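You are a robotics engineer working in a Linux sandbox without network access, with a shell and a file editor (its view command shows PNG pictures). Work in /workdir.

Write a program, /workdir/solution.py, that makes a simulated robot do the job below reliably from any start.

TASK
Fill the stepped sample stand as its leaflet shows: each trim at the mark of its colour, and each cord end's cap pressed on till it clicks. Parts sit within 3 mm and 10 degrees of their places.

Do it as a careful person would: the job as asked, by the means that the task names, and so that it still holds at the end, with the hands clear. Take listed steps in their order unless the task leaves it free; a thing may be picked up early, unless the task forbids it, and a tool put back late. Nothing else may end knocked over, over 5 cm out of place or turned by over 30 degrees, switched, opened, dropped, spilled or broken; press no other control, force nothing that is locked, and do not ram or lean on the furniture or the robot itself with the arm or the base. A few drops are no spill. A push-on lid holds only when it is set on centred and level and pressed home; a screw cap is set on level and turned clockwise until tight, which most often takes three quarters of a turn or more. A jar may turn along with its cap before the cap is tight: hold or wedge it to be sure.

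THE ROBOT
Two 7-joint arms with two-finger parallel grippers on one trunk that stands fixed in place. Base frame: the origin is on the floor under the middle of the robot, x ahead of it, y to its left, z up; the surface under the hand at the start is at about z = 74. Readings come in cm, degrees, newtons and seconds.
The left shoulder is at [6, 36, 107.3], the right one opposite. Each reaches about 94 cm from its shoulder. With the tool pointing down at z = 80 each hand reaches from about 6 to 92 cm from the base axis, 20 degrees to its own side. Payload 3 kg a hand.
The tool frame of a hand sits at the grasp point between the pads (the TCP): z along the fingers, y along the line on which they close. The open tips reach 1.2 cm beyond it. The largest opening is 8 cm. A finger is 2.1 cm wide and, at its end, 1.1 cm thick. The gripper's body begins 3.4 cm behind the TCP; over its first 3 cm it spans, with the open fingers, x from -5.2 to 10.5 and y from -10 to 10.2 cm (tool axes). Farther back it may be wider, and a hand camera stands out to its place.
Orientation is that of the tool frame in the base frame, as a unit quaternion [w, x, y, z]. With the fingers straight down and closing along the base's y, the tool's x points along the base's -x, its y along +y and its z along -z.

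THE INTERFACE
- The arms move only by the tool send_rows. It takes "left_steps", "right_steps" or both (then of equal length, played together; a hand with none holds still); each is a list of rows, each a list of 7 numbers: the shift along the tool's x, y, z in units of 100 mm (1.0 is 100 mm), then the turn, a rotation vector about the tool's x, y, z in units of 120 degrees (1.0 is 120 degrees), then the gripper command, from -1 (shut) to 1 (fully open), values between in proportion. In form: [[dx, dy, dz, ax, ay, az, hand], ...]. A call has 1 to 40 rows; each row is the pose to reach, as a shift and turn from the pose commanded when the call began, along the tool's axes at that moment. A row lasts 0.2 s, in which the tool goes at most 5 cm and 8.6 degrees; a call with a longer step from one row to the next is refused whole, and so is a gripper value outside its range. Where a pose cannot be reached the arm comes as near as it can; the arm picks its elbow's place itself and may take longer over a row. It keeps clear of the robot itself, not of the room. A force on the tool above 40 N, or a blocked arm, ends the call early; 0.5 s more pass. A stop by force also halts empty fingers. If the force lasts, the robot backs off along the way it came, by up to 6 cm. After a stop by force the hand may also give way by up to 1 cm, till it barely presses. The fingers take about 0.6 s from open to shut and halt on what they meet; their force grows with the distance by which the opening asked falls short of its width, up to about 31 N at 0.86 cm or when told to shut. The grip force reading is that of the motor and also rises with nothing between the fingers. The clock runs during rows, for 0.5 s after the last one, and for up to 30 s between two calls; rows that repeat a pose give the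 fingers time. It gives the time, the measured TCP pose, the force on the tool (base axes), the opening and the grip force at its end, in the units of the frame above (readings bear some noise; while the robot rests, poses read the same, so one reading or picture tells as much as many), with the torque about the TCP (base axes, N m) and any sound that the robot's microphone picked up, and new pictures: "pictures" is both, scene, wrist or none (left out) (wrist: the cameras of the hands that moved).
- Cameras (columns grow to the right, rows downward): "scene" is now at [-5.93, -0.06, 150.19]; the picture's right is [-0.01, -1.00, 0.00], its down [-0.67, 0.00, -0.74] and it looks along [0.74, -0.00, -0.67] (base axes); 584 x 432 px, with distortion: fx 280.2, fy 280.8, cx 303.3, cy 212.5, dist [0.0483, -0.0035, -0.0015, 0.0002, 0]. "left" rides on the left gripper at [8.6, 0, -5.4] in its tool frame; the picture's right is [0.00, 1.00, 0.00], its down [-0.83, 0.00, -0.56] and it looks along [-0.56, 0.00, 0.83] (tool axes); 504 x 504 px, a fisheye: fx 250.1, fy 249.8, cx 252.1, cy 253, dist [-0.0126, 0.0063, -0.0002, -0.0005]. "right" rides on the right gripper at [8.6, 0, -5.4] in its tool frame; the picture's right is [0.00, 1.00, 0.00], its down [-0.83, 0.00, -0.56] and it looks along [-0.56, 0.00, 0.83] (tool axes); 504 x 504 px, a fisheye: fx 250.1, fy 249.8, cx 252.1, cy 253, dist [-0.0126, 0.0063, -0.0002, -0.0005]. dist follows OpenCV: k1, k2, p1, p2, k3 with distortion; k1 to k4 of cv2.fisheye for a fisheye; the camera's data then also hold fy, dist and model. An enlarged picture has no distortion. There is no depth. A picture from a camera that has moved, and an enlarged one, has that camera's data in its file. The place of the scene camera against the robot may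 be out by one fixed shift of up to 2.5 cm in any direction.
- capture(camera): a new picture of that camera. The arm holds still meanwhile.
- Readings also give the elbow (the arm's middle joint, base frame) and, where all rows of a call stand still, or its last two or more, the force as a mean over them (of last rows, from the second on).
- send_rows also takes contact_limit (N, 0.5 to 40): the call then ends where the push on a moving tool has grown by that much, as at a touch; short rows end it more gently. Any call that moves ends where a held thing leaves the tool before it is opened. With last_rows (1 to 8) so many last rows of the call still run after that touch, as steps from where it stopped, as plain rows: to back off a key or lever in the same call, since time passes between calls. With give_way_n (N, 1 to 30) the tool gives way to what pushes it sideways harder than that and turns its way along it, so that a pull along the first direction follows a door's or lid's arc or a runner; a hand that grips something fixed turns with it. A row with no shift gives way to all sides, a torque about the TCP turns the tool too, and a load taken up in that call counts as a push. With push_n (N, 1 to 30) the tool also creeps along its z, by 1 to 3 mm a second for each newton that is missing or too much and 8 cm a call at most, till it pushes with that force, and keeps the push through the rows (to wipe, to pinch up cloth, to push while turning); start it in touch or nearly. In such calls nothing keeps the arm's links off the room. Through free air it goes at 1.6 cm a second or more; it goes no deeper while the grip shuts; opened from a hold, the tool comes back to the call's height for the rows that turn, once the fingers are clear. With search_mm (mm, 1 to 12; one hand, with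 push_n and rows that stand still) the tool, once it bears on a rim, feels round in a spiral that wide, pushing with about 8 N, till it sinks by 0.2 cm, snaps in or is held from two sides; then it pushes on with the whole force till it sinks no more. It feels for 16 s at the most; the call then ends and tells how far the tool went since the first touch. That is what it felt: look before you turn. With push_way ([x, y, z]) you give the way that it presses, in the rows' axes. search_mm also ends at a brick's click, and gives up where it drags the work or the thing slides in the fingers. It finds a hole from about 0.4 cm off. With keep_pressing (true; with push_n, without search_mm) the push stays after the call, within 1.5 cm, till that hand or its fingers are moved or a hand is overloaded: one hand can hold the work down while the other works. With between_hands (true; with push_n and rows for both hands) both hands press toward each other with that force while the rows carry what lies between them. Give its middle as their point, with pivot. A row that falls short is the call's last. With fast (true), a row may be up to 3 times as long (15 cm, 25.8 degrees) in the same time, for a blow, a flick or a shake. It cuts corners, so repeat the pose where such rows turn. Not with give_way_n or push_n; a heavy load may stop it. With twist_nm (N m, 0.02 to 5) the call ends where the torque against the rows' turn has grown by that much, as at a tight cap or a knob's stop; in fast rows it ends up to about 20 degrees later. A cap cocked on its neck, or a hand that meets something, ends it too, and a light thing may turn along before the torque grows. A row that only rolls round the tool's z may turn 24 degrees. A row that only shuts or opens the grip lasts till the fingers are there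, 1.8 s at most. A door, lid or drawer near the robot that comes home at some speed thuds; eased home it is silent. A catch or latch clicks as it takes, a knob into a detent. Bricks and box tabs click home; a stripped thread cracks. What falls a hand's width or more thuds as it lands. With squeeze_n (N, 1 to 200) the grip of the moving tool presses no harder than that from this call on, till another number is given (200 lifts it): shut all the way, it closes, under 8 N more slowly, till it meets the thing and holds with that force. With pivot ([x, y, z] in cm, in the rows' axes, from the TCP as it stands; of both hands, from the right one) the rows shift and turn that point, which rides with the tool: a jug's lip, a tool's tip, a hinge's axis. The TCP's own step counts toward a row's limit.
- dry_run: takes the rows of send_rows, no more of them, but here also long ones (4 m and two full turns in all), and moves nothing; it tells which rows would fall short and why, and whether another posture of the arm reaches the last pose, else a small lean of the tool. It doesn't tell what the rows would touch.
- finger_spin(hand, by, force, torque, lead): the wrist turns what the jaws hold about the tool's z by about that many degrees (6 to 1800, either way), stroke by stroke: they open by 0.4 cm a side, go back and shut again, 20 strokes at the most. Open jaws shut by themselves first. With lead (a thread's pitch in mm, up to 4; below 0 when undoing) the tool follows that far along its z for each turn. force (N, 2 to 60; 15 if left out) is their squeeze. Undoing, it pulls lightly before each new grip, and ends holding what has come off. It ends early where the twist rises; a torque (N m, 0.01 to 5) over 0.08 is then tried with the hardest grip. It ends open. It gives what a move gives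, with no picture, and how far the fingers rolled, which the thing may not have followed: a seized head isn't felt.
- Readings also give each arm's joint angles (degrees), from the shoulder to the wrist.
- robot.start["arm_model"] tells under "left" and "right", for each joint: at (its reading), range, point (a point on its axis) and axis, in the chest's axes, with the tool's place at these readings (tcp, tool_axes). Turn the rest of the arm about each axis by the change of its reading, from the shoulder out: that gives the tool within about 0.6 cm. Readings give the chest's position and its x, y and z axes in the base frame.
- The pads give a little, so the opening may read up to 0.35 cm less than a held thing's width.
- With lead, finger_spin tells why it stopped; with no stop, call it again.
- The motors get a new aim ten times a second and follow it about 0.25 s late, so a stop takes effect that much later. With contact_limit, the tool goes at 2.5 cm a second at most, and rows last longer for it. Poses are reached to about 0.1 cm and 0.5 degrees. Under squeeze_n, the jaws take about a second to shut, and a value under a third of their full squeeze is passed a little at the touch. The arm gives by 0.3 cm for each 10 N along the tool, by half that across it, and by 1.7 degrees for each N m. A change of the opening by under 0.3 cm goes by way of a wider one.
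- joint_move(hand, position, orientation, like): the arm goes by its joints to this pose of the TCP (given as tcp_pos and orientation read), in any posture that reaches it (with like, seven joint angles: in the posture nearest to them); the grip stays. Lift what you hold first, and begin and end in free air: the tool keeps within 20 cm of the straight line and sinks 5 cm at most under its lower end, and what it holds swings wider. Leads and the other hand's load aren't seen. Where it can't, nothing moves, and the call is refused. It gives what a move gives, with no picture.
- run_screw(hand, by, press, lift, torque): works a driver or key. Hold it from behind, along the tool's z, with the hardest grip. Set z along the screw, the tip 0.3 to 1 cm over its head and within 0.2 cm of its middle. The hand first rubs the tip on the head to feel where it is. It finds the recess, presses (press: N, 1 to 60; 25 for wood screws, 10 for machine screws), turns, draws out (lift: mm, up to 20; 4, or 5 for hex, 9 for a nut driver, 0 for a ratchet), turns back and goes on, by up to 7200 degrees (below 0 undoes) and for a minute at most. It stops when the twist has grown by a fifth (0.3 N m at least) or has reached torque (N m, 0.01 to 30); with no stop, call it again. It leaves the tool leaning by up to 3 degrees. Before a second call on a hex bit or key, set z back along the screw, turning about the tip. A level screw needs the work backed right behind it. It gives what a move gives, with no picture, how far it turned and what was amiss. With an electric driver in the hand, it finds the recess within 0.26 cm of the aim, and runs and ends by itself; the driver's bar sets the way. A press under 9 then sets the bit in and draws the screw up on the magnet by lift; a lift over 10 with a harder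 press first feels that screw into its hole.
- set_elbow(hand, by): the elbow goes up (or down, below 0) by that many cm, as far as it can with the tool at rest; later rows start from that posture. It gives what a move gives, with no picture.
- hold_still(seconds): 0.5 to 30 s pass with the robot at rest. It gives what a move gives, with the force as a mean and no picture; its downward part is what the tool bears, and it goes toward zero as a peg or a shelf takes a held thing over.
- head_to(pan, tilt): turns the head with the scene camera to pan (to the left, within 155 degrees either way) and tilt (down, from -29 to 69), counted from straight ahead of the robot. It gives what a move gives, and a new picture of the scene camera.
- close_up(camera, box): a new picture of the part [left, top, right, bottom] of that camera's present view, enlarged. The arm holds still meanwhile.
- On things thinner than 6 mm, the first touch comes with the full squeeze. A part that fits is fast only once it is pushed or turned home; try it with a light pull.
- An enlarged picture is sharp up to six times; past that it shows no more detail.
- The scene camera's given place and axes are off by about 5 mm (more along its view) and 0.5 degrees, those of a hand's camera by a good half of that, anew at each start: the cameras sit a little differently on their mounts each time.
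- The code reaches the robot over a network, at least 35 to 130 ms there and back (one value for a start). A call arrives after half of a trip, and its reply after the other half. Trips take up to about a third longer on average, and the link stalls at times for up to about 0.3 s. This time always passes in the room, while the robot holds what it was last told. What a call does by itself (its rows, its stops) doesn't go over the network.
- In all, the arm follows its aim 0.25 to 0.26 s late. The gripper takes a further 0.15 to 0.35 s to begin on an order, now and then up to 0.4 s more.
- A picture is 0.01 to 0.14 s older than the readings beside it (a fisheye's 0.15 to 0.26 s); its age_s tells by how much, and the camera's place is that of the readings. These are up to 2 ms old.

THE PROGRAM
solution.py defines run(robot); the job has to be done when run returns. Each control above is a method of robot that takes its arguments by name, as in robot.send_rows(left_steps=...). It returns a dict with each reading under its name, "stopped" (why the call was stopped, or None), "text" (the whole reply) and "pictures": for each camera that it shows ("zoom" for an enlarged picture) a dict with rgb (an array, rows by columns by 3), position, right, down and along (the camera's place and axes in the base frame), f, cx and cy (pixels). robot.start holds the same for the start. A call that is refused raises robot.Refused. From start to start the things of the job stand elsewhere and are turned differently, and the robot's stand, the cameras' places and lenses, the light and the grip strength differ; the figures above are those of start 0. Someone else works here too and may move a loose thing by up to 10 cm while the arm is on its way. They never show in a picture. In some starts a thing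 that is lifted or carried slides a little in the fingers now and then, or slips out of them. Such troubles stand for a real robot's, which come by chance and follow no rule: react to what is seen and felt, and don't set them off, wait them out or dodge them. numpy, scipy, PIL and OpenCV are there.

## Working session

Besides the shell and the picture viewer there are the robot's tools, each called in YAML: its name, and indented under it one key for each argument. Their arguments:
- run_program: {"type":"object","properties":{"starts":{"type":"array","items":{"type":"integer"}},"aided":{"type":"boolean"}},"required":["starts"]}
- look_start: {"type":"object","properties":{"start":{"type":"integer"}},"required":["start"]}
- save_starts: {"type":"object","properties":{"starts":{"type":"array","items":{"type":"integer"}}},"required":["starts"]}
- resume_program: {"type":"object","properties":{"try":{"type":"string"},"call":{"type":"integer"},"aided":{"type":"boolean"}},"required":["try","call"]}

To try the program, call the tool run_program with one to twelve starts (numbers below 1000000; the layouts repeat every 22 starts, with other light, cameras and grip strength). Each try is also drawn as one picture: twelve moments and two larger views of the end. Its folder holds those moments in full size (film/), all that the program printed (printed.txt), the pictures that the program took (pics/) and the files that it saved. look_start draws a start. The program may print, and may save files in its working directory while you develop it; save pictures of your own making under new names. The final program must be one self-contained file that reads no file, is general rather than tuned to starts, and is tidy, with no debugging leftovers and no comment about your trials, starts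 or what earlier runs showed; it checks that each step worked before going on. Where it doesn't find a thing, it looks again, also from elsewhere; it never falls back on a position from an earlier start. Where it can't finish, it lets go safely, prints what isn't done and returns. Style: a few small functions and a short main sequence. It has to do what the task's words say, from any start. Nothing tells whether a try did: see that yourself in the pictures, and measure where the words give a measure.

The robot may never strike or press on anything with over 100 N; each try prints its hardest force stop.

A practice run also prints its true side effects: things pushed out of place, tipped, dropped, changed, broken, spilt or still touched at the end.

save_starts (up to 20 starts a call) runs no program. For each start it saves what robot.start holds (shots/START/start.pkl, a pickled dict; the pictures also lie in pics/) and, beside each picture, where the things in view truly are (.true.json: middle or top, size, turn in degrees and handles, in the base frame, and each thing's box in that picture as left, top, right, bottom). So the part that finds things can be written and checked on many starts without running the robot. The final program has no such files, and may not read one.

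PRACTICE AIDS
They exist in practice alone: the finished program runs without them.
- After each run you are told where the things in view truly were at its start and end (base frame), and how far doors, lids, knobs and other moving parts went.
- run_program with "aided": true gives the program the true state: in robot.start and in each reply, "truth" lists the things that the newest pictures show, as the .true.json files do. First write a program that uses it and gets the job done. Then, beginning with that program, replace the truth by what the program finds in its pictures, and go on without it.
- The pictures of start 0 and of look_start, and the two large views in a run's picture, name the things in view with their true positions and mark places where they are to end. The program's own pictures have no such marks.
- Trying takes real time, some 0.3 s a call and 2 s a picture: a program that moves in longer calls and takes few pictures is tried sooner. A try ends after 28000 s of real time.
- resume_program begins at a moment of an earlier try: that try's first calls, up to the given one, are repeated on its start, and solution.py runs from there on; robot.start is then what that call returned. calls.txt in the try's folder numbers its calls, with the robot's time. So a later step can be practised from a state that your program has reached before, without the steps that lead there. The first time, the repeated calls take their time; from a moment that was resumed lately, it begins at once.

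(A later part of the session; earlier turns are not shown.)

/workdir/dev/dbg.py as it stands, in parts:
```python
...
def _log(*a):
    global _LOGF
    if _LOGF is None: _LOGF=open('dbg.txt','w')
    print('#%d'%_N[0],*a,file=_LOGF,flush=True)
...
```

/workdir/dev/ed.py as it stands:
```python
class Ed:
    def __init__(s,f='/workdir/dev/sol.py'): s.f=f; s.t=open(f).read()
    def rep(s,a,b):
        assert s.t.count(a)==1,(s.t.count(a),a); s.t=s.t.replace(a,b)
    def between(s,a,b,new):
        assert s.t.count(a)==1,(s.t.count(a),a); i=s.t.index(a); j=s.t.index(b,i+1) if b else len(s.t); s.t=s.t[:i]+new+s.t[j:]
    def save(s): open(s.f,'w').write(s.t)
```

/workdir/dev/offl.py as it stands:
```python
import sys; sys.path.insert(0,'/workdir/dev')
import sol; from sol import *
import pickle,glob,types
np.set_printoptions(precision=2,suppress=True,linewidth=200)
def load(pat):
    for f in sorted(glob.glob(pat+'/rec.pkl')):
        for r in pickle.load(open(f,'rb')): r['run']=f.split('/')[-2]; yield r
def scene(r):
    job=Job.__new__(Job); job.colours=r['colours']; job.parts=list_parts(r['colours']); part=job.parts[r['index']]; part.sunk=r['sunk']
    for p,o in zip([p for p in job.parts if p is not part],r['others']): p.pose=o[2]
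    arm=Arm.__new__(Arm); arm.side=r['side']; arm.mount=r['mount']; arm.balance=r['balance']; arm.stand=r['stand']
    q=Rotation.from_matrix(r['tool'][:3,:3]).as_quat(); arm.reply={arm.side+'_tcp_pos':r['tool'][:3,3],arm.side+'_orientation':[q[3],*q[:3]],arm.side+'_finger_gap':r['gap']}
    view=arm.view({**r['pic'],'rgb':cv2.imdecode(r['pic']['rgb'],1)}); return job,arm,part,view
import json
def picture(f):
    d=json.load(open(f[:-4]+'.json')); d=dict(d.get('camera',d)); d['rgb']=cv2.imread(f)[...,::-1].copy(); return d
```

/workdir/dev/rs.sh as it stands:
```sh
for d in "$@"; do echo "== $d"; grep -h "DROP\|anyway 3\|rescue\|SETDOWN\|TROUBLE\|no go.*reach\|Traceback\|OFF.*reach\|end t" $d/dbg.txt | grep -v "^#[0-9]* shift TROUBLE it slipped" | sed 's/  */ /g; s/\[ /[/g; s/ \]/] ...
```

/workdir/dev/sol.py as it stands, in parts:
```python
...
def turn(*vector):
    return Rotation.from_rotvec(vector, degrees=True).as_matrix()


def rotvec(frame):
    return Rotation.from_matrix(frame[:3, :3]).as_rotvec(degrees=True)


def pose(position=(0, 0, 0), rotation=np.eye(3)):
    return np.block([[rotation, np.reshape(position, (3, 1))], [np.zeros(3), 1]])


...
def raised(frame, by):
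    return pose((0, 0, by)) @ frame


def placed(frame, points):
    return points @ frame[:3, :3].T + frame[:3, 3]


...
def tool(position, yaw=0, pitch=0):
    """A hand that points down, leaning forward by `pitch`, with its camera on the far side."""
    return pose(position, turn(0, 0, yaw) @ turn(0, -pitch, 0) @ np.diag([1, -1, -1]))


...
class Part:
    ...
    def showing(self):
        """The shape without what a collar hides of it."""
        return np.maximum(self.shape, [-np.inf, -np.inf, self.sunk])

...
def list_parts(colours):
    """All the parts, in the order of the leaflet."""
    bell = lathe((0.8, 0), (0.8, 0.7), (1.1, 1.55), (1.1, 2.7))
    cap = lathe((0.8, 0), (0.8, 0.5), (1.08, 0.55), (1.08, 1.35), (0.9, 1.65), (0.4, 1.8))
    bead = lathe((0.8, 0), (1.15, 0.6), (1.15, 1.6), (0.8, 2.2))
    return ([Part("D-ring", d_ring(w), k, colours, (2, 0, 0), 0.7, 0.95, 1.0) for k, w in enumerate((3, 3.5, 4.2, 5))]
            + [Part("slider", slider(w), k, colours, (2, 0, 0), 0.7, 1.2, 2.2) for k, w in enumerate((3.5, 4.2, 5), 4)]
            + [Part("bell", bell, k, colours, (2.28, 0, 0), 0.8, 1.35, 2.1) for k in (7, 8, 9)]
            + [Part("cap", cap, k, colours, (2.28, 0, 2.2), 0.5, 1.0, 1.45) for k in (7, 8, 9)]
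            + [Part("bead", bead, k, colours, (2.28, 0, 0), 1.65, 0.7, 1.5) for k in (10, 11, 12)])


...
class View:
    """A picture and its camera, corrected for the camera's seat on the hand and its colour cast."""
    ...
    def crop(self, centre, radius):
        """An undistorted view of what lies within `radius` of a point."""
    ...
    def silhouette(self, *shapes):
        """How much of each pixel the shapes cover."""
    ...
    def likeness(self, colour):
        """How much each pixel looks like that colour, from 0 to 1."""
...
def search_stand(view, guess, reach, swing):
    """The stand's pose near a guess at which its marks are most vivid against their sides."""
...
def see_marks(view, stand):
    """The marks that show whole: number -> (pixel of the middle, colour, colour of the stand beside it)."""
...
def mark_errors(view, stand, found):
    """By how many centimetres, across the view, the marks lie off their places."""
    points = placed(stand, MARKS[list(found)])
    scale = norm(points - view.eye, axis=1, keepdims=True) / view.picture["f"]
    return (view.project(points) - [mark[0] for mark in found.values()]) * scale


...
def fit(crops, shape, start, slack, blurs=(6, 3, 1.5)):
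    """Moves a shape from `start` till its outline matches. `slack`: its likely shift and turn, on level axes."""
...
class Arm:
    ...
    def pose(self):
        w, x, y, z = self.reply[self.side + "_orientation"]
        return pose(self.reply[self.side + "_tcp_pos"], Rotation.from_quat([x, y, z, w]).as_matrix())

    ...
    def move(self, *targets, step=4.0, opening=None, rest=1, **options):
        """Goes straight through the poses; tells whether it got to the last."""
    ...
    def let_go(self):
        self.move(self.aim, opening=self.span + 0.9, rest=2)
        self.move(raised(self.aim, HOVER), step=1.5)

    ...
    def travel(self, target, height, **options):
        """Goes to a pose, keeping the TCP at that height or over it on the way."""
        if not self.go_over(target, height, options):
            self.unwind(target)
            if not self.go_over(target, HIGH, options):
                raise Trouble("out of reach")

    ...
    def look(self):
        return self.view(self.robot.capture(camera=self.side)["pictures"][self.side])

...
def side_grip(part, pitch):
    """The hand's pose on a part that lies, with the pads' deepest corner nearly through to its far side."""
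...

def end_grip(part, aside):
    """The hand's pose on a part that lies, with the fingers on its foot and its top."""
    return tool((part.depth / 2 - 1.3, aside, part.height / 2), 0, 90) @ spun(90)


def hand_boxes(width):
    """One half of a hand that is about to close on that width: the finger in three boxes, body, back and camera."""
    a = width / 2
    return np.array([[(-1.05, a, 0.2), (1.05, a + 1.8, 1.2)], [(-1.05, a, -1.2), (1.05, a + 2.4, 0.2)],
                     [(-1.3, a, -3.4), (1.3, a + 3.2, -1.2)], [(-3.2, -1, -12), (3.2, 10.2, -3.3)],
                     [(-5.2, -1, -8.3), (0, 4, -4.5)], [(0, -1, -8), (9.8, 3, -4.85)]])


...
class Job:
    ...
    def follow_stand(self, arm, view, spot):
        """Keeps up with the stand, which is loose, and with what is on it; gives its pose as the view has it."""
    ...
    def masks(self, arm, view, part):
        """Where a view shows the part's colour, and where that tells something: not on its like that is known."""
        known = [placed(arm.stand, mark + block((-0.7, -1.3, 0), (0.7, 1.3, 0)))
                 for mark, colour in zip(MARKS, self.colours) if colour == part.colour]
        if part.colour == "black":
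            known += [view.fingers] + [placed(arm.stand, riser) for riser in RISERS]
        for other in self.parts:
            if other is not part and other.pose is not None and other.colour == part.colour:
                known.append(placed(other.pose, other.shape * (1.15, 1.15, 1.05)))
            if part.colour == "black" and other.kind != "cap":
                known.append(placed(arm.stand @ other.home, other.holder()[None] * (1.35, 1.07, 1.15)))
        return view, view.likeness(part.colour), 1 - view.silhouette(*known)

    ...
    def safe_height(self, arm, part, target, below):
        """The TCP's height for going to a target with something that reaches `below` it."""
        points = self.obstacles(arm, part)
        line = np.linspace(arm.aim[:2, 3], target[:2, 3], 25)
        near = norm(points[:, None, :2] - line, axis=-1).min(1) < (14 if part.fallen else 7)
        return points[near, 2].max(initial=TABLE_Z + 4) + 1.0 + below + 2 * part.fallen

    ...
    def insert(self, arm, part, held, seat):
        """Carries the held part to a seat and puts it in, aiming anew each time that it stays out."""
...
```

```bash
cd /workdir && c() { sed 's/  */ /g; s/\[ /[/g; s/ \]/]/g' | cut -c1-${1:-170}; }; echo 29; awk '/^#353 /{f=1} /^#380 /{f=0} f' runs/023_start29/dbg.txt | c; awk '/^#418 /{f=1} /^#500 /{f=0} f' runs/023_start29/dbg.txt | grep "cap" | grep -v unnoted | c 130| head -14; echo 34; awk '/^#354 /{f=1} /^#366 /{f=0} f' runs/023_start34/dbg.txt | c; echo 28;  W=130 sh dev/rs.sh runs/023_start28 | head -20
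rm -f /tmp/v.png; cd dev; python3 - <<'E'
from offl import *
T=[]
for run,ns in (('023_start31',(524,528,532)),('023_start25',(521,))):
  for r in load('/workdir/runs/'+run):
    if r['n'] in ns or r['kind']=='cap' and r['tag']=='look' and run.endswith('31') and r['guess'][0,3]<78 and r['guess'][1,3]>12:
        job,arm,part,view=scene(r); c=view.crop(placed(r['guess'],part.middle),2.4); im=np.uint8(np.clip(c.rgb,0,255)); m=np.uint8(np.dstack([c.likeness(part.colour)*255]*3))
        cs=cv2.findContours(np.uint8(c.silhouette(placed(r['fit'][0],r['shape']))>.5),cv2.RETR_LIST,cv2.CHAIN_APPROX_NONE)[0]; cv2.drawContours(m,cs,-1,(255,0,255))
        T.append(cv2.resize(np.vstack([im,m]),None,fx=2,fy=2)); print(run,r['n'],r['side'],r['fit'][1])
cv2.imwrite('/tmp/v.png',np.hstack(T)[...,::-1])
E
```

```text
29
#353 look blue cap sc 0.64 d [-0.06 0.04 0.] [0. 0. 0.] at [77.22 9.18 77.66] gap 3.04
#353 true [-0.02 -0.08 0.04] tilt 0 yaw -4.0
#353 route red cap 0.90 right pitch 34 cam +1 from [79.19 -24.31 74.69] 0 to [2.28 12.2 2.2] 23 t 561.1
#357 look red cap sc 0.93 d [-0.1 0.06 0.] [0. 0. 0.] at [79.1 -24.24 74.69] gap 3.36
#357 true [0.1 -0.06 0.21] tilt 0 yaw -6.0
#359 guard True [-0.18 0.01 0.03]
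#360 guard True [-0.08 0. -0.07]
#361 grip 2.06 [79.32 -24.21 77.22] F [0.3 1. -0.3] [11 53 -8 94 -46 -2 -124]
#365 stand [0.02 -0.02 0.13] 0.01 11
#366 held red cap sc 0.90 d [0.01 0.05 0.] [-0. 0. -0.] at [74.23 13.84 79.5] gap 2.06
#366 true [0.08 -0.04 0.4] tilt 3 yaw 18.0
#368 guard True [0.02 -0.04 0.07]
#369 stop right row 28 (right hand): F limit [] [77.47 14.03 79.88] F [-0.9 0.7 1.8] gap 2.04
#370 stop right row 3 (right hand): it sank and bears again, or is held from two sides; cmd is now the measured one [] [77.57 13.97 79.9] F [-0.1 -0.7 1.2] gap 2.03
#370 LOWER red cap False [0.07 -0.02 -0.34] F [-0.1 -0.7 1.2] ['ch: [0.04, -0.05, 0.0]'] [27 75 14 49 -39 24 -144]
#374 stand [-0.02 0.06 0.11] 0.03 11
#375 held red cap sc 0.93 d [0.07 0.06 0.22] [0.1 0. 0.] at [74.48 13.96 79.72] gap 2.03
#375 true [0.02 -0.06 0.18] tilt 4 yaw 20.0
#377 guard True [-0.01 -0.03 -0.07]
#378 stop right row 23 (right hand): F limit [] [77.56 14.11 79.92] F [0. 0.2 2.3] gap 2.03
#379 stop right row 3 (right hand): it sank and bears again, or is held from two sides; cmd is now the measured one [] [77.55 14.06 79.88] F [-1. -1.8 2.4] gap 2.03
#379 LOWER red cap False [0.12 0.09 -0.13] F [-1. -1.8 2.4] ['h: [0.01, -0.01, 0.01]'] [27 75 13 49 -40 24 -142]
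#383 stand [0.02 -0.02 0.12] 0.05 11
#384 held red cap sc 0.93 d [0.03 -0. 0.08] [0. 0. -0.] at [74.34 13.94 79.45] gap 2.03
#384 true [-0.04 -0.04 0.05] tilt 3 yaw 20.0
#386 guard True [-0.02 -0. -0.1]
#387 stop right row 24 (right hand): F limit [] [77.43 14.01 79.88] F [-0.8 -0.7 1.7] gap 2.03
#388 stop right row 3 (right hand): it sank and bears again, or is held from two sides; cmd is now the measured one [] [77.44 13.98 79.88] F [-0.7 -0.3 0.6] gap 2.03
#388 LOWER red cap False [0.03 0.04 -0.06] F [-0.7 -0.3 0.6] [': [-0.04, -0.02, 0.02]'] [27 75 14 50 -40 24 -143]
#392 stand [-0. -0.01 0.12] 0.09 12
#393 held red cap sc 0.94 d [0.03 -0.02 0.02] [0. 0. -0.] at [74.18 13.94 79.38] gap 2.03
#393 true [0.02 -0.04 0.02] tilt 2 yaw 21.0
#395 guard True [0.06 0.01 0.02]
#396 stop right row 23 (right hand): F limit [] [77.39 13.96 79.88] F [-0.3 0.1 1.2] gap 2.03
#397 stop right row 3 (right hand): it sank and bears again, or is held from two sides; cmd is now the measured one [] [77.32 13.93 79.88] F [0.1 -0.7 2.8] gap 2.03
#397 LOWER red cap False [-0.04 -0.01 -0.04] F [0.1 -0.7 2.8] [': [-0.06, -0.01, 0.01]'] [27 74 13 51 -41 24 -141]
#401 stand [0. -0. 0.1] 0.03 11
#402 held red cap sc 0.93 d [-0. -0.01 0.02] [0. 0. -0.] at [74.3 14.03 79.23] gap 2.03
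#402 true [0. -0.03 0.07] tilt 1 yaw 20.0
#404 guard True [0.04 -0.02 -0.12]
#405 stop right row 22 (right hand): F limit [] [77.4 14.01 79.88] F [-0.5 -0.3 2.2] gap 2.03
#406 stop right row 3 (right hand): it sank and bears again, or is held from two sides; cmd is now the measured one [] [77.56 14.06 79.89] F [-0.7 -0.2 2.7] gap 2.03
#406 LOWER red cap False [0.19 0.12 0.] F [-0.7 -0.2 2.7] ['ch: [0.14, 0.05, 0.02]'] [26 76 15 48 -40 27 -144]
#410 stand [0.01 -0.01 0.13] 0.02 11
#411 held red cap sc 0.93 d [0.02 0.01 0.01] [0. 0.1 0.] at [74.34 14. 79.41] gap 2.03
#411 true [-0.04 -0.1 0.09] tilt 2 yaw 21.0
#413 guard True [0.05 0.04 -0.11]
#414 stop right row 24 (right hand): F limit [] [77.36 13.87 79.88] F [0.6 1.1 2.3] gap 2.03
#415 stop right row 3 (right hand): it sank and bears again, or is held from two sides; cmd is now the measured one [] [77.42 13.93 79.89] F [-0.1 -0.5 2.9] gap 2.03
#415 LOWER red cap False [0.05 0.01 -0.01] F [-0.1 -0.5 2.9] ['h: [0.04, 0.06, -0.01]'] [27 74 14 50 -41 24 -141]
#419 stop right row 25 (right hand): F limit [] [79.29 -24.25 77.06] F [-0.7 -0.8 1.] gap 2.03
#419 touch True [79.29 -24.25 77.06]
#421 shift TROUBLE it does not go in
#427 noted yellow cap 0.82 [79.72 -19.08 75.59] tilt 0 az 0 hd -0 | true-fit [0.08 -0.12 0.21] tilt 0 yaw -96.0 sunk 0.0 
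#427 anyway 2 red cap 0.86 [79.11 -24.19 75.59] tilt 0 az 0 hd -0 | true-fit [0.09 -0.01 0.21] tilt 0 yaw -92.0 sunk 0.0
#439 anyway 3 red cap 0.90 [79.16 -24.24 75.59] tilt 0 az 0 hd -0 | true-fit [0.04 0.04 0.21] tilt 0 yaw -92.0 sunk 0.0
#439 noted red cap 0.90 [79.16 -24.24 75.59] tilt 0 az 0 hd -0 | true-fit [0.04 0.04 0.21] tilt 0 yaw -92.0 sunk 0.0 
#439 survey red cap [86 -27] 9 t 717.5
#447 noted green bead 0.91 [67.68 -4.02 75.01] tilt 0 az 0 hd -0 | true-fit [0.02 0.02 0.09] tilt 0 yaw -118.0 sunk 0.0 
#447 survey green bead [68 2] 9 t 730.7
#447 route yellow cap 0.97 right pitch 24 cam +1 from [79.72 -19.08 74.69] 0 to [2.28 2.6 2.2] 7 t 730.7
#453 look yellow cap sc 0.91 d [0.01 -0.04 0.] [0. 0. 0.] at [79.73 -19.13 74.69] gap 3.4
#453 true [0.07 -0.07 0.21] tilt 0 yaw -6.0
#455 guard True [0.05 0.06 0.01]
#456 guard True [0.07 -0.02 0.01]
#457 grip 2.05 [80.27 -19.15 77.22] F [0.5 -0.4 0.6] [4 55 7 87 -35 16 -140]
#461 stand [-0.04 0.03 0.07] 0.04 10
#462 held yellow cap sc 0.92 d [0. 0.05 -0.] [0. 0. -0.] at [74.19 4.4 79.41] gap 2.05
#462 true [0.01 -0.1 0.19] tilt 0 yaw 2.0
#464 guard True [-0.16 0.03 0.01]
#465 stop right row 25 (right hand): F limit ['heard: snap'] [77.94 4.41 79.99] F [-0.7 0.1 2.2] gap 2.04
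#465 LOWER yellow cap True [0.13 0.04 -0.2] F [-0.7 0.1 2.2] heard: snap [] [22 64 11 65 -34 31 -136]
#470 stand [0.03 -0.04 0.03] 0.02 12
#471 look yellow cap sc 0.71 d [0.01 0.01 0.] [0. 0. -0.] at [77.31 4.34 77.62] gap 3.03
#471 true [-0.01 -0.04 0.08] tilt 0 yaw 2.0
#471 route red cap 0.90 right pitch 34 cam +1 from [79.16 -24.24 74.69] 0 to [2.28 12.2 2.2] 22 t 770.5
#475 look red cap sc 0.94 d [-0.09 0.11 0.] [0. 0. 0.] at [79.06 -24.14 74.69] gap 3.32
#475 true [0.14 -0.06 0.21] tilt 0 yaw -2.0
#477 guard True [0.14 0.07 -0.14]
#478 guard True [-0.08 -0.07 0.02]
#479 grip 2.04 [79.18 -24.2 77.27] F [1.1 -0.5 0.5] [9 53 -6 93 -53 -1 -119]
#483 stand [-0.01 0.05 0.] -0.01 10
#484 held red cap sc 0.93 d [0.05 0.03 0.] [0. -0. 0.] at [74.5 13.93 79.29] gap 2.04
#484 true [0.09 -0.04 0.31] tilt 0 yaw 21.0
#486 guard True [0. 0.01 -0.]
#487 stop right row 26 (right hand): F limit ['heard: snap'] [77.45 13.94 80.] F [-0.6 1.4 2.3] gap 2.04
#487 LOWER red cap True [0.05 0.03 -0.17] F [-0.6 1.4 2.3] heard: snap [] [26 75 15 50 -42 25 -142]
#492 stand [0.01 -0.04 0.06] 0.01 11
#493 look red cap sc 0.69 d [-0.03 -0.05 0.] [0. 0. -0.] at [77.29 13.88 77.66] gap 3.05
#493 true [0.01 0.02 0.04] tilt 0 yaw 20.0
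#493 route green bead 0.84 left pitch 44 cam +1 from [67.68 -4.02 73.91] 0 to [2.28 -2.6 0.] 15 t 806.8
#497 OFF left [0.72 0.08 -0.51] [0.51 -0.21 -0.04] [42 50 -12 92 -81 15 -66] []
#500 look green bead sc 0.95 d [-0. -0.04 0.] [0. 0. 0.] at [67.68 -4.06 73.91] gap 3.53
#500 true [0.02 0.06 0.09] tilt 0 yaw -28.0
#502 guard True [-0.02 -0.1 -0.04]
#503 guard True [-0.03 0.12 -0.07]
#504 grip 2.22 [67.57 -3.94 76.14] F [-0.3 0.2 0.9] [44 54 -15 90 -85 13 -59]
#508 stand [-0.01 0.01 -0.02] 0.17 11
#509 held green bead sc 0.90 d [-0. 0.05 -0.] [-0.2 0. 0.] at [74.25 -0.74 78.73] gap 2.22
#509 true [0.05 0.04 0.07] tilt 0 yaw -13.0
#511 guard True [-0.02 -0. 0.11]
#512 stop left row 29 (left hand): F limit [] [77.19 -0.89 77.72] F [0.1 0.5 -0.2] gap 2.22
#512 LOWER green bead True [0.06 -0. 0.] F [0.1 0.5 -0.2] [] [35 61 -8 73 -63 26 -78]
#517 stand [-0.03 0.01 -0.02] 0.15 13
#518 look green bead sc 0.93 d [0.1 0.02 0.] [0. 0. -0.] at [77.31 -0.87 75.49] gap 3.2
#518 true [-0.01 0.07 0.11] tilt 0 yaw -14.0
#518 route orange bead 0.83 left pitch 46 cam +1 from [68.53 13.12 73.91] 0 to [2.28 -7.4 0.] 15 t 850.7
#522 look orange bead sc 0.92 d [0.04 -0.06 0.] [0. 0. 0.] at [68.58 13.06 73.91] gap 3.5
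#522 true [0.02 0.04 0.09] tilt 0 yaw 24.0
#524 guard True [-0.1 -0.06 0.09]
#525 guard True [0.08 0.01 -0.05]
#526 grip 2.17 [68.52 13.07 76.15] F [0.3 -0.2 0.9] [28 46 -10 100 -132 13 -26]
#530 stand [-0.01 -0.03 -0.02] 0.25 11
#531 held orange bead sc 0.88 d [0.01 -0.03 -0.] [0.1 -0. -0.] at [74.21 -5.74 78.56] gap 2.17
#531 true [-0.01 0.03 0.14] tilt 0 yaw 39.0
#533 guard True [-0.04 0.04 0.02]
#534 stop left row 30 (left hand): F limit [] [77.17 -5.66 77.73] F [0.8 0.8 0.8] gap 2.17
#534 LOWER orange bead True [0.01 0.04 -0.] F [0.8 0.8 0.8] [] [37 67 -6 64 -61 32 -80]
#539 stand [0.01 0.05 -0.05] 0.15 12
#540 look orange bead sc 0.92 d [0.04 0.04 0.] [0. 0. 0.] at [77.26 -5.65 75.47] gap 3.19
#540 true [0.04 0.05 0.13] tilt 0 yaw 39.0
#540 route purple bead 0.83 left pitch 44 cam +1 from [70.44 1.47 73.91] 0 to [2.28 -12.2 0.] 15 t 886.9
#544 look purple bead sc 0.94 d [-0.02 -0.04 0.] [0. 0. 0.] at [70.42 1.43 73.91] gap 3.49
#544 true [0.08 0.07 0.09] tilt 0 yaw -24.0
#546 guard True [0. 0.01 0.]
#547 guard True [-0.02 0.04 -0.04]
#548 grip 2.18 [70.44 1.5 76.15] F [-0.1 0.3 0.] [39 54 -16 89 -93 10 -55]
#552 stand [0.01 -0.04 -0.02] 0.17 12
#553 held purple bead sc 0.87 d [0.02 0.02 -0.] [-0.1 0.1 -0.] at [74.2 -10.43 78.35] gap 2.18
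#553 true [0.01 0.03 0.05] tilt 1 yaw -8.0
#555 guard True [0.02 -0.04 0.06]
#556 stop left row 30 (left hand): F limit [] [77.29 -10.51 77.76] F [-0.3 0.5 0.8] gap 2.18
#556 LOWER purple bead True [0.04 -0.03 0.03] F [-0.3 0.5 0.8] [] [37 76 -1 47 -55 41 -88]
#561 stand [-0.02 0.06 -0.04] 0.17 10
#562 look purple bead sc 0.94 d [0.08 -0.06 0.] [0. 0. 0.] at [77.33 -10.51 75.47] gap 3.18
#562 true [0.07 0.01 0.13] tilt 0 yaw -8.0
#565 stand [0.05 -0.04 0.03] 0.20 10
#566 look black D-ring sc 0.86 d [-0.02 0.02 0.] [0. 0. 0.1] at [88.62 12.74 78.74] gap 3.18
#566 true [0.08 0.06 0.08] tilt 0 yaw 0.0
#569 stand [-0.02 -0.01 0.02] 0.15 9
#570 look red D-ring sc 0.88 d [-0.06 0.05 0.] [0. 0. 0.1] at [88.59 6.35 78.73] gap 3.18
#570 true [0.11 0.05 0.09] tilt 0 yaw 0.0
#573 stand [-0.03 -0.05 -0.01] 0.19 9
#574 look blue D-ring sc 0.89 d [-0.06 -0.04 0.] [0. 0. -0.1] at [88.58 -0.78 78.71] gap 3.18
#574 true [0.12 0.08 0.06] tilt 0 yaw 0.0
#577 stand [-0. 0.03 -0.03] 0.17 11
#578 look green D-ring sc 0.87 d [-0.07 0. 0.] [0. 0. 0.3] at [88.59 -8.31 78.68] gap 3.18
#578 true [0.11 0.01 0.12] tilt 0 yaw 0.0
#581 stand [0.02 0.02 0.01] 0.16 13
#582 look orange slider sc 0.94 d [-0.07 -0.05 0.] [0. 0. 0.2] at [83.05 10.65 77.13] gap 3.18
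#582 true [0.15 0.05 0.02] tilt 0 yaw 0.0
#585 stand [0. 0. 0.01] 0.17 13
#586 look purple slider sc 0.91 d [-0.04 -0.03 0.] [0. 0. -0.1] at [83.1 2.27 77.13] gap 3.18
#586 true [0.1 0.03 0.02] tilt 0 yaw 0.0
#589 stand [-0.01 -0.01 -0.02] 0.18 13
#590 look yellow slider sc 0.94 d [-0.06 0.02 0.] [0. 0. -0.1] at [83.1 -6.69 77.1] gap 3.18
#590 true [0.1 0.09 0.05] tilt 0 yaw 0.0
#593 stand [0.02 0.02 0.] 0.17 11
#594 look red cap sc 0.70 d [-0. -0.07 0.] [0. 0. 0.] at [77.2 13.82 77.71] gap 3.18
#594 true [0.1 0.08 -0.01] tilt 0 yaw 20.0
#597 stand [-0.01 0.01 0.] 0.14 13
#598 look blue cap sc 0.62 d [-0.05 0.04 0.] [0. 0. 0.] at [77.16 9.14 77.72] gap 3.18
#598 true [0.04 0.06 -0.02] tilt 0 yaw -4.0
#601 stand [0.02 -0.01 -0.02] 0.19 12
#602 look yellow cap sc 0.74 d [0.01 0.01 0.] [0. 0. 0.] at [77.26 4.31 77.7] gap 3.18
#602 true [0.04 -0.01 0.] tilt 0 yaw 2.0
#605 stand [-0.02 0.01 -0.] 0.17 11
#606 look green bead sc 0.93 d [0.07 0.05 0.] [0. 0. 0.] at [77.31 -0.85 75.51] gap 3.18
#606 true [-0.01 0.05 0.09] tilt 0 yaw -14.0
#609 stand [-0.01 -0.01 -0.04] 0.20 11
#610 look orange bead sc 0.92 d [0.03 0.03 0.] [0. 0. 0.] at [77.27 -5.67 75.48] gap 3.18
#610 true [0.03 0.07 0.12] tilt 0 yaw 39.0
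#613 stand [-0. 0.01 -0.04] 0.16 9
#614 look purple bead sc 0.94 d [0.09 -0.03 0.] [0. 0. 0.] at [77.34 -10.53 75.47] gap 3.18
#614 true [0.06 0.03 0.13] tilt 0 yaw -8.0
#616 NOTE []
#616 end t 957.6 real 1427
34
28
== runs/023_start28
#136 go_over TROUBLE stopped in row 12 (left hand): the held thing left the tool; the commanded pose is now the measured one
#138 shift TROUBLE stopped in row 12 (left hand): the held thing left the tool; the commanded pose is now the measured one
#174 anyway 3 blue D-ring 0.90 [77.99 6.84 76.9] tilt 106 az 152 hd 153 | true-fit [0.11 -0.04 -0.] tilt 107 yaw -116.0 sunk 0.0
#174 rescue blue D-ring -0.03 left pitch 110 cam +1 from [79.28 6.14 77.33] 153 to [-7. 0. -1.35] 180 t 282.5
#189 SETDOWN blue D-ring [66.37 1.94 74.3] tilt 90 az 180 hd 180 | true-fit [0.03 0.06 -0.] tilt 90 yaw -90.0
#212 anyway 3 blue D-ring 0.88 [66.25 2.04 74.27] tilt 90 az -180 hd -180 | true-fit [0.05 0.06 -0.07] tilt 90 yaw -90.0 sunk 0.0
#212 rescue blue D-ring 0.28 left pitch 59 cam +1 from [67.78 2.04 74.27] -180 to [10.8 0. 3.2] 0 t 343.7
#229 go_over TROUBLE stopped in row 6 (left hand): the held thing left the tool; the commanded pose is now the measured one
#229 set_down TROUBLE stopped in row 6 (left hand): the held thing left the tool; the commanded pose is now the measured one
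#231 shift TROUBLE stopped in row 6 (left hand): the held thing left the tool; the commanded pose is now the measured one
#249 anyway 3 blue D-ring 0.90 [87.93 1.39 79.56] tilt 78 az 8 hd 7 | true-fit [0.07 0.01 0.04] tilt 78 yaw -84.0 sunk 0.0
#249 rescue blue D-ring 0.09 left pitch 110 cam +1 from [86.45 1.19 79.23] 7 to [-7. 0. -1.35] 180 t 402.9
#264 SETDOWN blue D-ring [66.5 1.9 74.46] tilt 90 az -180 hd -180 | true-fit [0. 0. -0.16] tilt 93 yaw 90.0
#287 anyway 3 blue D-ring 0.88 [66.43 1.92 74.27] tilt 89 az 180 hd 180 | true-fit [0.07 -0.02 -0.07] tilt 90 yaw 90.0 sunk 0.0
#287 rescue blue D-ring 0.28 left pitch 59 cam +1 from [67.96 1.92 74.25] 180 to [10.8 0. 3.2] 0 t 461.8
#309 SETDOWN blue D-ring [85.93 1.99 80.46] tilt 2 az -11 hd 0 | true-fit [-0.03 -0.09 -0.16] tilt 6 yaw -90.0
#329 anyway 3 blue D-ring 0.89 [85.78 1.88 80.29] tilt 0 az 0 hd 0 | true-fit [0.02 0.02 0.01] tilt 0 yaw -90.0 sunk 0.0
#683 end t 1077.9 real 1594
023_start31 376 right 0.6929575
023_start31 524 left 0.27866706
023_start31 528 left 0.5875684
023_start31 532 left 0.73272955
023_start25 521 left 0.5171198
```

View /tmp/v.png

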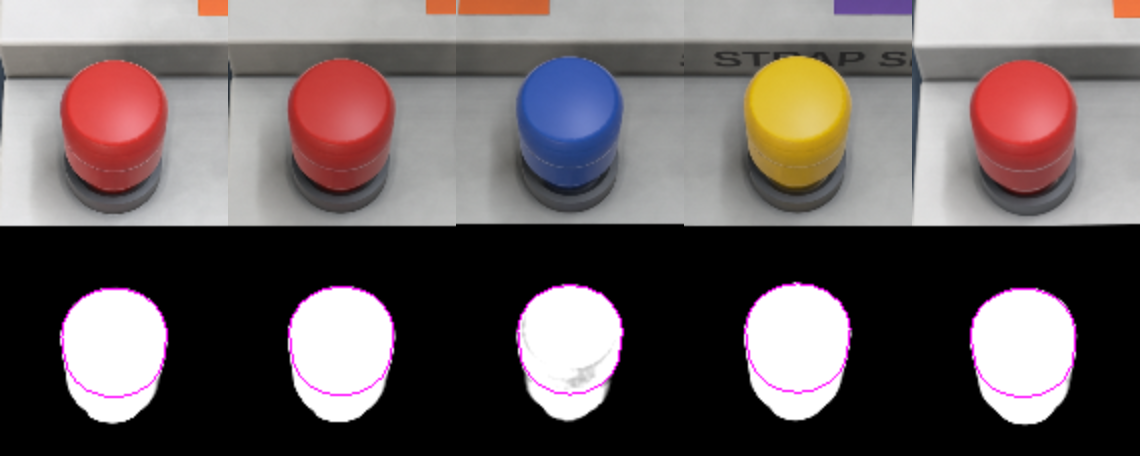

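```bash
cd /workdir && cat > dev/seg.sh <<'E'
# seg.sh dir from to [width]
awk -v a=$2 -v b=$3 '{n=substr($1,2)+0} n>=a && n<=b' $1/dbg.txt | sed 's/  */ /g; s/\[ /[/g; s/ \]/]/g' | cut -c1-${4:-150}
E
sh dev/seg.sh runs/023_start34 353 364 | head -12; python3 dev/summ.py 'runs/023_*' | tail -2 | sed 's/  */ /g'; grep -h " cal " runs/023_*/dbg.txt | sed 's/.*cal //; s/\[[^]]*\]//' | sed 's/  */ /g' | tr '\n' ';'; ls runs/023_start34/pics | head -30 | tr '\n' ' '
```

```text
#353 look yellow cap sc 0.75 d [0.01 -0. 0.] [0. 0. 0.] at [76.98 4.46 77.66] gap 3.1
#353 true [0.02 -0.06 0.04] tilt 0 yaw 4.0
#353 route red cap 0.93 right pitch 36 cam +1 from [77.6 -27.81 74.78] 0 to [2.28 12.2 2.2] 7 t 568.2
#357 look red cap sc 0.91 d [-0.06 0.06 0.] [0. 0. 0.] at [77.54 -27.74 74.78] gap 3.41
#357 true [0.06 -0.06 0.12] tilt 0 yaw 5.0
#359 guard True [-0.13 0.02 -0.17]
#360 guard True [0.06 0.02 -0.01]
#361 grip 0.0 [77.74 -27.73 77.35] F [-0.1 0.7 0.6] [9 52 -12 93 -72 -7 -99]
#363 shift TROUBLE the fingers did not get round it
lower D-ring [-0.08 -0. -0.06 0.21]±[0.13 0.1 0.09]; slider [-0.06 -0.01 -0.06 0.19]±[0.06 0.04 0.05]; bell [-0.04 -0.03 -0.08 0.17]±[0.09 0.07 0.07]; cap [ 0.04 0.03 -0.2 0. ]±[0.04 0.04 0.05]; bead [ 0.01 -0.01 0.02 0. ]±[0.04 0.03 0.04]
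held true-fit D-ring [0.06 0.02 0.17]±[0.06 0.04 0.08]; slider [0.05 0.03 0.12]±[0.05 0.05 0.05]; bell [0.04 0.01 0.2 ]±[0.07 0.06 0.04]; cap [ 0.06 -0.01 0.21]±[0.06 0.05 0.08]; bead [-0. 0.03 0.08]±[0.06 0.05 0.06]
right [74.92 1.78 75.42] -0.19;left [74.97 1.72 75.55] -0.08;right [75.03 1.87 75.45] -0.05;left [74.94 1.8 75.56] -0.03;right [75.1 1.71 75.45] -0.09;left [75.03 1.81 75.49] 0.19;right [75.02 1.7 75.4 ] -0.23;left [74.99 1.81 75.53] 0.14;right [75.09 1.76 75.43] -0.13;left [75.01 1.86 75.52] 0.19;right [75.05 1.81 75.52] -0.02;left [74.96 1.83 75.56] -0.16;right [75.01 1.81 75.39] -0.09;left [74.95 1.73 75.51] 0.13;right [74.96 1.84 75.41] -0.14;left [75.02 1.76 75.5 ] -0.10;right [75.06 1.75 75.41] -0.09;left [74.96 1.82 75.5 ] 0.31;right [74.98 1.75 75.43] -0.10;left [75. 1.71 75.58] -0.02;right [74.92 1.84 75.44] -0.06;left [74.97 1.75 75.52] -0.06;right [75. 1.92 75.48] -0.03;left [74.93 1.83 75.53] -0.04;000_left.json 000_left.png 000_right.json 000_right.png 000_scene.json 000_scene.png 006_right.json 006_right.png 008_right.json 008_right.png 011_right.json 011_right.png 013_right.json 013_right.png 016_right.json 016_right.png 018_right.json 018_right.png 025_left.json 025_left.png 027_left.json 027_left.png 030_left.json 030_left.png 032_left.json 032_left.png 035_left.json 035_left.png 037_left.json 037_left.png 
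```

```bash
cd /workdir && sh dev/seg.sh runs/023_start34 364 420 130 | grep "red cap" | head -8; grep -n "^ *3[56][0-9]" runs/023_start34/calls.txt | sed -n 8,16p | cut -c1-200
```

```text
#369 anyway 2 red cap 0.83 [80.3 -29.25 75.68] tilt 0 az 0 hd -0 | true-fit [-0. -0.15 0.12] tilt 0 yaw -81.0 sunk 0.0
#381 anyway 3 red cap 0.90 [80.25 -29.26 75.68] tilt 0 az 0 hd -0 | true-fit [0.05 -0.14 0.12] tilt 0 yaw -81.0 sunk 0.0
#381 noted red cap 0.90 [80.25 -29.26 75.68] tilt 0 az 0 hd -0 | true-fit [0.05 -0.14 0.12] tilt 0 yaw -81.0 sunk 0.0 
#381 survey red cap [72 -27] 9 t 604.3
#403 route red cap 0.92 right pitch 32 cam +1 from [80.25 -29.26 74.78] 0 to [2.28 12.2 2.2] 22 t 646.1
#407 look red cap sc 0.90 d [-0.09 -0.01 0.] [0. 0. 0.] at [80.17 -29.27 74.78] gap 3.33
#416 held red cap sc 0.93 d [-0.03 0.09 0.] [-0.1 -0. -0.] at [74.08 14.22 79.52] gap 1.99
#419 LOWER red cap True [0.1 0.04 -0.29] F [-1.2 -0.9 1.5] heard: snap [] [23 78 25 45 -50 32 -143]
357:357 575.6 s close_up
358:358 576.5 s send_rows
359:359 579.9 s send_rows
360:360 582.4 s send_rows
361:361 584.0 s send_rows
362:362 585.6 s send_rows
363:363 587.0 s send_rows
364:364 587.2 s dry_run
365:365 589.8 s send_rows
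```

```bash
cd /workdir/dev && cat > tcal.py <<'E'
from offl import *
from multiprocessing import Pool
def cal(pics,w):
    stand=pose((75,1.8,75.6)); mount=np.zeros(6); S=None; x=np.zeros(10)
    def errors(x):
        marks=[mark_errors(View(p,x[:6]),stand@pose(x[6:9],turn(0,0,x[9])),f) for p,f in seen]
        return np.r_[np.vstack(marks).ravel(),x[:6]*0.15,x[8]*w]
    for _ in range(3):
        views=[View(p,mount) for p in pics]
        seen=[(v.picture,see_marks(v,search_stand(v,stand,2.5,1.5) if S is None else S)) for v in views]
        seen=[(p,f) for p,f in seen if len(f)>=3]
        x=least_squares(errors,x,loss='soft_l1',f_scale=0.05).x; mount,S=x[:6],stand@pose(x[6:9],turn(0,0,x[9]))
    return mount,S,np.sqrt((errors(x)[:-7]**2).mean())
def one(a):
    run,side=a; pics=[picture(f) for f in sorted(glob.glob(run+'/pics/0*_%s.png'%side))[1:7]]; out=[]
    R=[r for r in load(run) if r['side']==side and r['tag']=='look' and r['opening'] ] if 0 else [r for r in load(run) if r['side']==side and r['tag']=='look' and r['truth'] and abs(r['guess'][1,3])>18][:5]
    for w in (0.5,10):
        m,S,res=cal(pics,w); E=[]
        for r in R:
            dz=S[2,3]-r['stand'][2,3]; job,arm,part,view=scene({**r,'mount':m})
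            g=raised(r['fit'][0],dz); c=view.crop(placed(g,part.showing().mean((0,1))),part.width/2+1.3)
            F,sc=fit([job.masks(arm,c,part)],part.showing(),g,r['slack'],(3,1.5)); E.append(np.r_[np.array(r['truth']['centre'])-placed(F,part.middle),sc])
        out.append(np.r_[S[:3,3]-(75,1.8,75.6),res*10,np.mean(E,0)])
    return side,out
if __name__=='__main__':
    R=Pool(2).map(one,[(d,s) for d in sorted(glob.glob('/workdir/runs/023_*')) for s in('left','right')])
    np.set_printoptions(precision=3)
    for s in('left','right'):
        A=np.array([o for q,o in R if q==s]); print(s,'\n',A.mean(0),'\n',A.std(0))
E
time OMP_NUM_THREADS=1 python3 tcal.py
```

```text
left 
 [[-0.022 -0.016 -0.072  0.193  0.02   0.008  0.062  0.871]
 [-0.043 -0.007 -0.002  0.219  0.033  0.008 -0.008  0.871]] 
 [[0.031 0.047 0.027 0.036 0.037 0.037 0.029 0.012]
 [0.03  0.048 0.001 0.045 0.039 0.039 0.005 0.012]]
right 
 [[ 0.012 -0.005 -0.164  0.212  0.033 -0.005  0.131  0.913]
 [-0.033 -0.024 -0.004  0.325  0.069 -0.01  -0.029  0.912]] 
 [[0.056 0.061 0.033 0.061 0.062 0.056 0.037 0.015]
 [0.06  0.062 0.001 0.056 0.067 0.055 0.008 0.015]]
real	1m16.789s
user	2m23.637s
sys	0m3.113s
```

```bash
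cd /workdir/dev && python3 - <<'E'
from ed import Ed
e=Ed()
e.rep('(2.28, 0, 2.2), 0.5, 1.0, 1.45)','(2.28, 0, 2.2), 0.5, 1.15, 1.45)')
e.rep('''                known.append(placed(other.pose, other.shape * (1.15, 1.15, 1.05)))
''','''                known.append(placed(arm.stand @ other.home, other.shape * (1.05, 1.05, 1)) if other.done
                             else placed(other.pose, other.shape * (1.15, 1.15, 1.05)))
''')
e.between('''def end_grip(part, aside):''','''def hand_boxes''','''def end_grip(part, lean):
    """The hand's pose on a part that lies, with the fingers on its foot and its top."""
    corner = pose((np.copysign(1.05, lean), 0, -1.2))
    aside = np.copysign(np.clip(1.05 - abs(lean) / 25, 0, 1), lean)
    return pose((part.depth / 2 - 0.1, 0, part.height / 2), turn(0, -90, 0) @ turn(0, 0, 90)) @ tool((-aside, 0, 0), 0, lean) @ corner


''')
e.save()
E
python3 - <<'E'
import sys; sys.path.insert(0,'/workdir/dev')
from offl import *
p=list_parts(['red']*13)[1]
for lean in (0,20,-20,40,-40):
    G=end_grip(p,lean); print(lean,'z',G[:3,2],'y',G[:3,1],placed(G,np.array([[-1.05,0,1.2],[1.05,0,1.2]])).tolist().__repr__()[:0],placed(G,np.array([[-1.05,0,1.2],[1.05,0,1.2]])).ravel())
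E
```

```text
0 z [ 1.  0. -0.] y [ 0. -0.  1.]  [ 0.15 -1.    1.38  0.15  1.1   1.38]
20 z [ 0.94  0.34 -0.  ] y [ 0. -0.  1.]  [ 0.15 -0.25  1.38 -0.57  1.72  1.38]
-20 z [ 0.94 -0.34 -0.  ] y [ 0. -0.  1.]  [-0.57 -1.72  1.38  0.15  0.25  1.38]
40 z [ 0.77  0.64 -0.  ] y [ 0. -0.  1.]  [ 0.15  0.    1.38 -1.2   1.61  1.38]
-40 z [ 0.77 -0.64 -0.  ] y [ 0. -0.  1.]  [-1.2  -1.61  1.38  0.15  0.    1.38]
```

```bash
cd /workdir/dev && python3 - <<'E'
from ed import Ed
e=Ed()
e.between('''def end_grip(part, lean):''','''def hand_boxes''','''def end_grip(part, pitch, side):
    """As `side_grip`, but from the left or the right, with the fingers on the part's foot and top."""
    return pose(part.middle, turn(90 * side, 0, 0)) @ pose((0, 0, -part.waist)) @ side_grip(part, pitch)


''')
e.rep('''        grips += [(end_grip(part, aside), 0.15 + abs(aside) / 10) for aside in ((0, -0.7, 0.7) if part.flat else (0,))]
''','''        grips += [(end_grip(part, pitch, side), 0.6 - pitch / 200) for pitch in (45, 60, 75, 90) for side in (-1, 1)]
''')
e.rep('''        finally:
            arm.let_go()
        if part.fallen:
            part.pose, part.upset, part.whereabouts = None, True, arm.aim[:2, 3]
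''','''        finally:
            arm.let_go()
            part.whereabouts = arm.aim[:2, 3]
        if part.fallen:
            part.pose, part.upset = None, True
''')
e.rep('''            if attempt and part.kind != "cap":
''','''            if attempt in (2, 4):
                self.view_seat(arm, seat)
            if attempt and part.kind != "cap":
''')
e.rep('''    def check(self, arm, part, seat):
        """Looks whether the part stands in a seat."""
        goal = arm.stand @ seat
        arm.travel(tool(goal[:3, 3] + (-12, 0, 7), 0, 30), goal[2, 3] + 6, rest=2)
        view = arm.look()
        goal = self.follow_stand(arm, view, goal[:3, 3]) @ seat
''','''    def view_seat(self, arm, seat):
        """Draws back to where a seat and the marks round it show well; gives the view, and the seat's pose in it."""
        spot = placed(arm.stand, seat[:3, 3])
        arm.travel(tool(spot + (-12, 0, 7), 0, 30), spot[2] + 6, rest=2)
        view = arm.look()
        return view, self.follow_stand(arm, view, spot) @ seat

    def check(self, arm, part, seat):
        """Looks whether the part stands in a seat."""
        view, goal = self.view_seat(arm, seat)
''')
e.save()
E
cat > tcap.py <<'E'
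from offl import *
S=[]
for r in load('/workdir/runs/023_*'):
    if r['kind']=='cap' and r['tag']=='look' and r['guess'][2,3]>77:
        job,arm,part,view=scene(r); bell=job.parts[r['index']-3]; bell.done=True
        c=view.crop(placed(r['guess'],part.showing().mean((0,1))),part.width/2+1.3)
        F,sc=fit([job.masks(arm,c,part)],part.showing(),r['guess'],r['slack']); S.append((r['fit'][1],sc,norm(F[:3,3]-r['guess'][:3,3])))
S=np.array(S); print(len(S),np.sort(S[:,0])[:8],np.sort(S[:,1])[:8],S[:,2].max())
# a bare bell taken for a capped one
S=[]
for r in load('/workdir/runs/023_start2[3-6]'):
    if r['kind']=='bell' and r['tag']=='look' and abs(r['guess'][1,3])<16:
        job,arm,bell,view=scene(r); bell.done=True; bell.pose=r['guess']; part=job.parts[r['index']+3]; part.sunk=.5; g=raised(r['guess'],2.2)
        c=view.crop(placed(g,part.showing().mean((0,1))),part.width/2+1.3)
        F,sc=fit([job.masks(arm,c,part)],part.showing(),g,r['slack']); S.append((sc,norm(F[:3,3]-g[:3,3])))
print(np.array(S).T)
E
python3 tcap.py; python3 -c "import mujoco" 2>&1 | tail -1
```

```text
74 [0.28 0.52 0.59 0.62 0.63 0.64 0.65 0.66] [0.82 0.83 0.83 0.83 0.83 0.83 0.83 0.84] 0.10842537513251062
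[[0.03 0.   0.05 0.   0.06 0.02 0.22 0.11 0.01 0.01 0.05 0.02]
 [0.46 0.47 0.46 0.48 0.45 0.46 0.46 0.47 0.52 0.49 0.48 0.5 ]]
```

```bash
cd /workdir && cat > dev/exp5.py <<'E'

import os
_st=int(os.path.basename(os.getcwd()).split('start')[-1]) if 'start' in os.getcwd() else 0
_rng=np.random.default_rng(_st+int(os.path.basename(os.getcwd())[:3])*100 if 'start' in os.getcwd() else 0)
_MAXTR=16; _pick=Job.pick; _lu=Job.line_up
_DROP=[int(_rng.integers(0,4)),int(_rng.integers(4,7)),int(_rng.integers(7,16))]
def _dl(s,arm,part,held,seat,*a):
    k=s.parts.index(part)
    if k in _DROP and not part.fallen:
        _DROP.remove(k); target=arm.stand@pose((0 if part.flat else -3,0,part.entry+1.3))@seat@inv(held)
        h=s.safe_height(arm,part,target,3); f=min(_rng.uniform(0.15,1.25),1); A=raised(arm.aim,max(h-arm.aim[2,3],0)); way=inv(A)@(raised(target,max(h-target[2,3],0)) if f<1 else target)
        at=lambda f:A@pose(way[:3,3]*f,turn(*rotvec(way)*f))
        if f==1: arm.travel(target,h); arm.move(arm.aim@pose((0,0,0),turn(0,_rng.choice([-1,1])*_rng.uniform(5,15),0)),opening=part.width+1,rest=2)
        else: arm.move(A,at(max(f-.12,0)),rest=0); arm.move(at(f),step=1.2,opening=part.width+1,rest=1)
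        arm.move(arm.aim,opening=0,rest=2); _log('DROP',part,'%.2f'%f,arm.pose[:3,3])
    return _lu(s,arm,part,held,seat,*a)
Job.line_up=_dl
E
cat dev/sol.py dev/dbg.py dev/exp5.py > solution.py && python3 -c "import solution"
```

```text
(no output)
```

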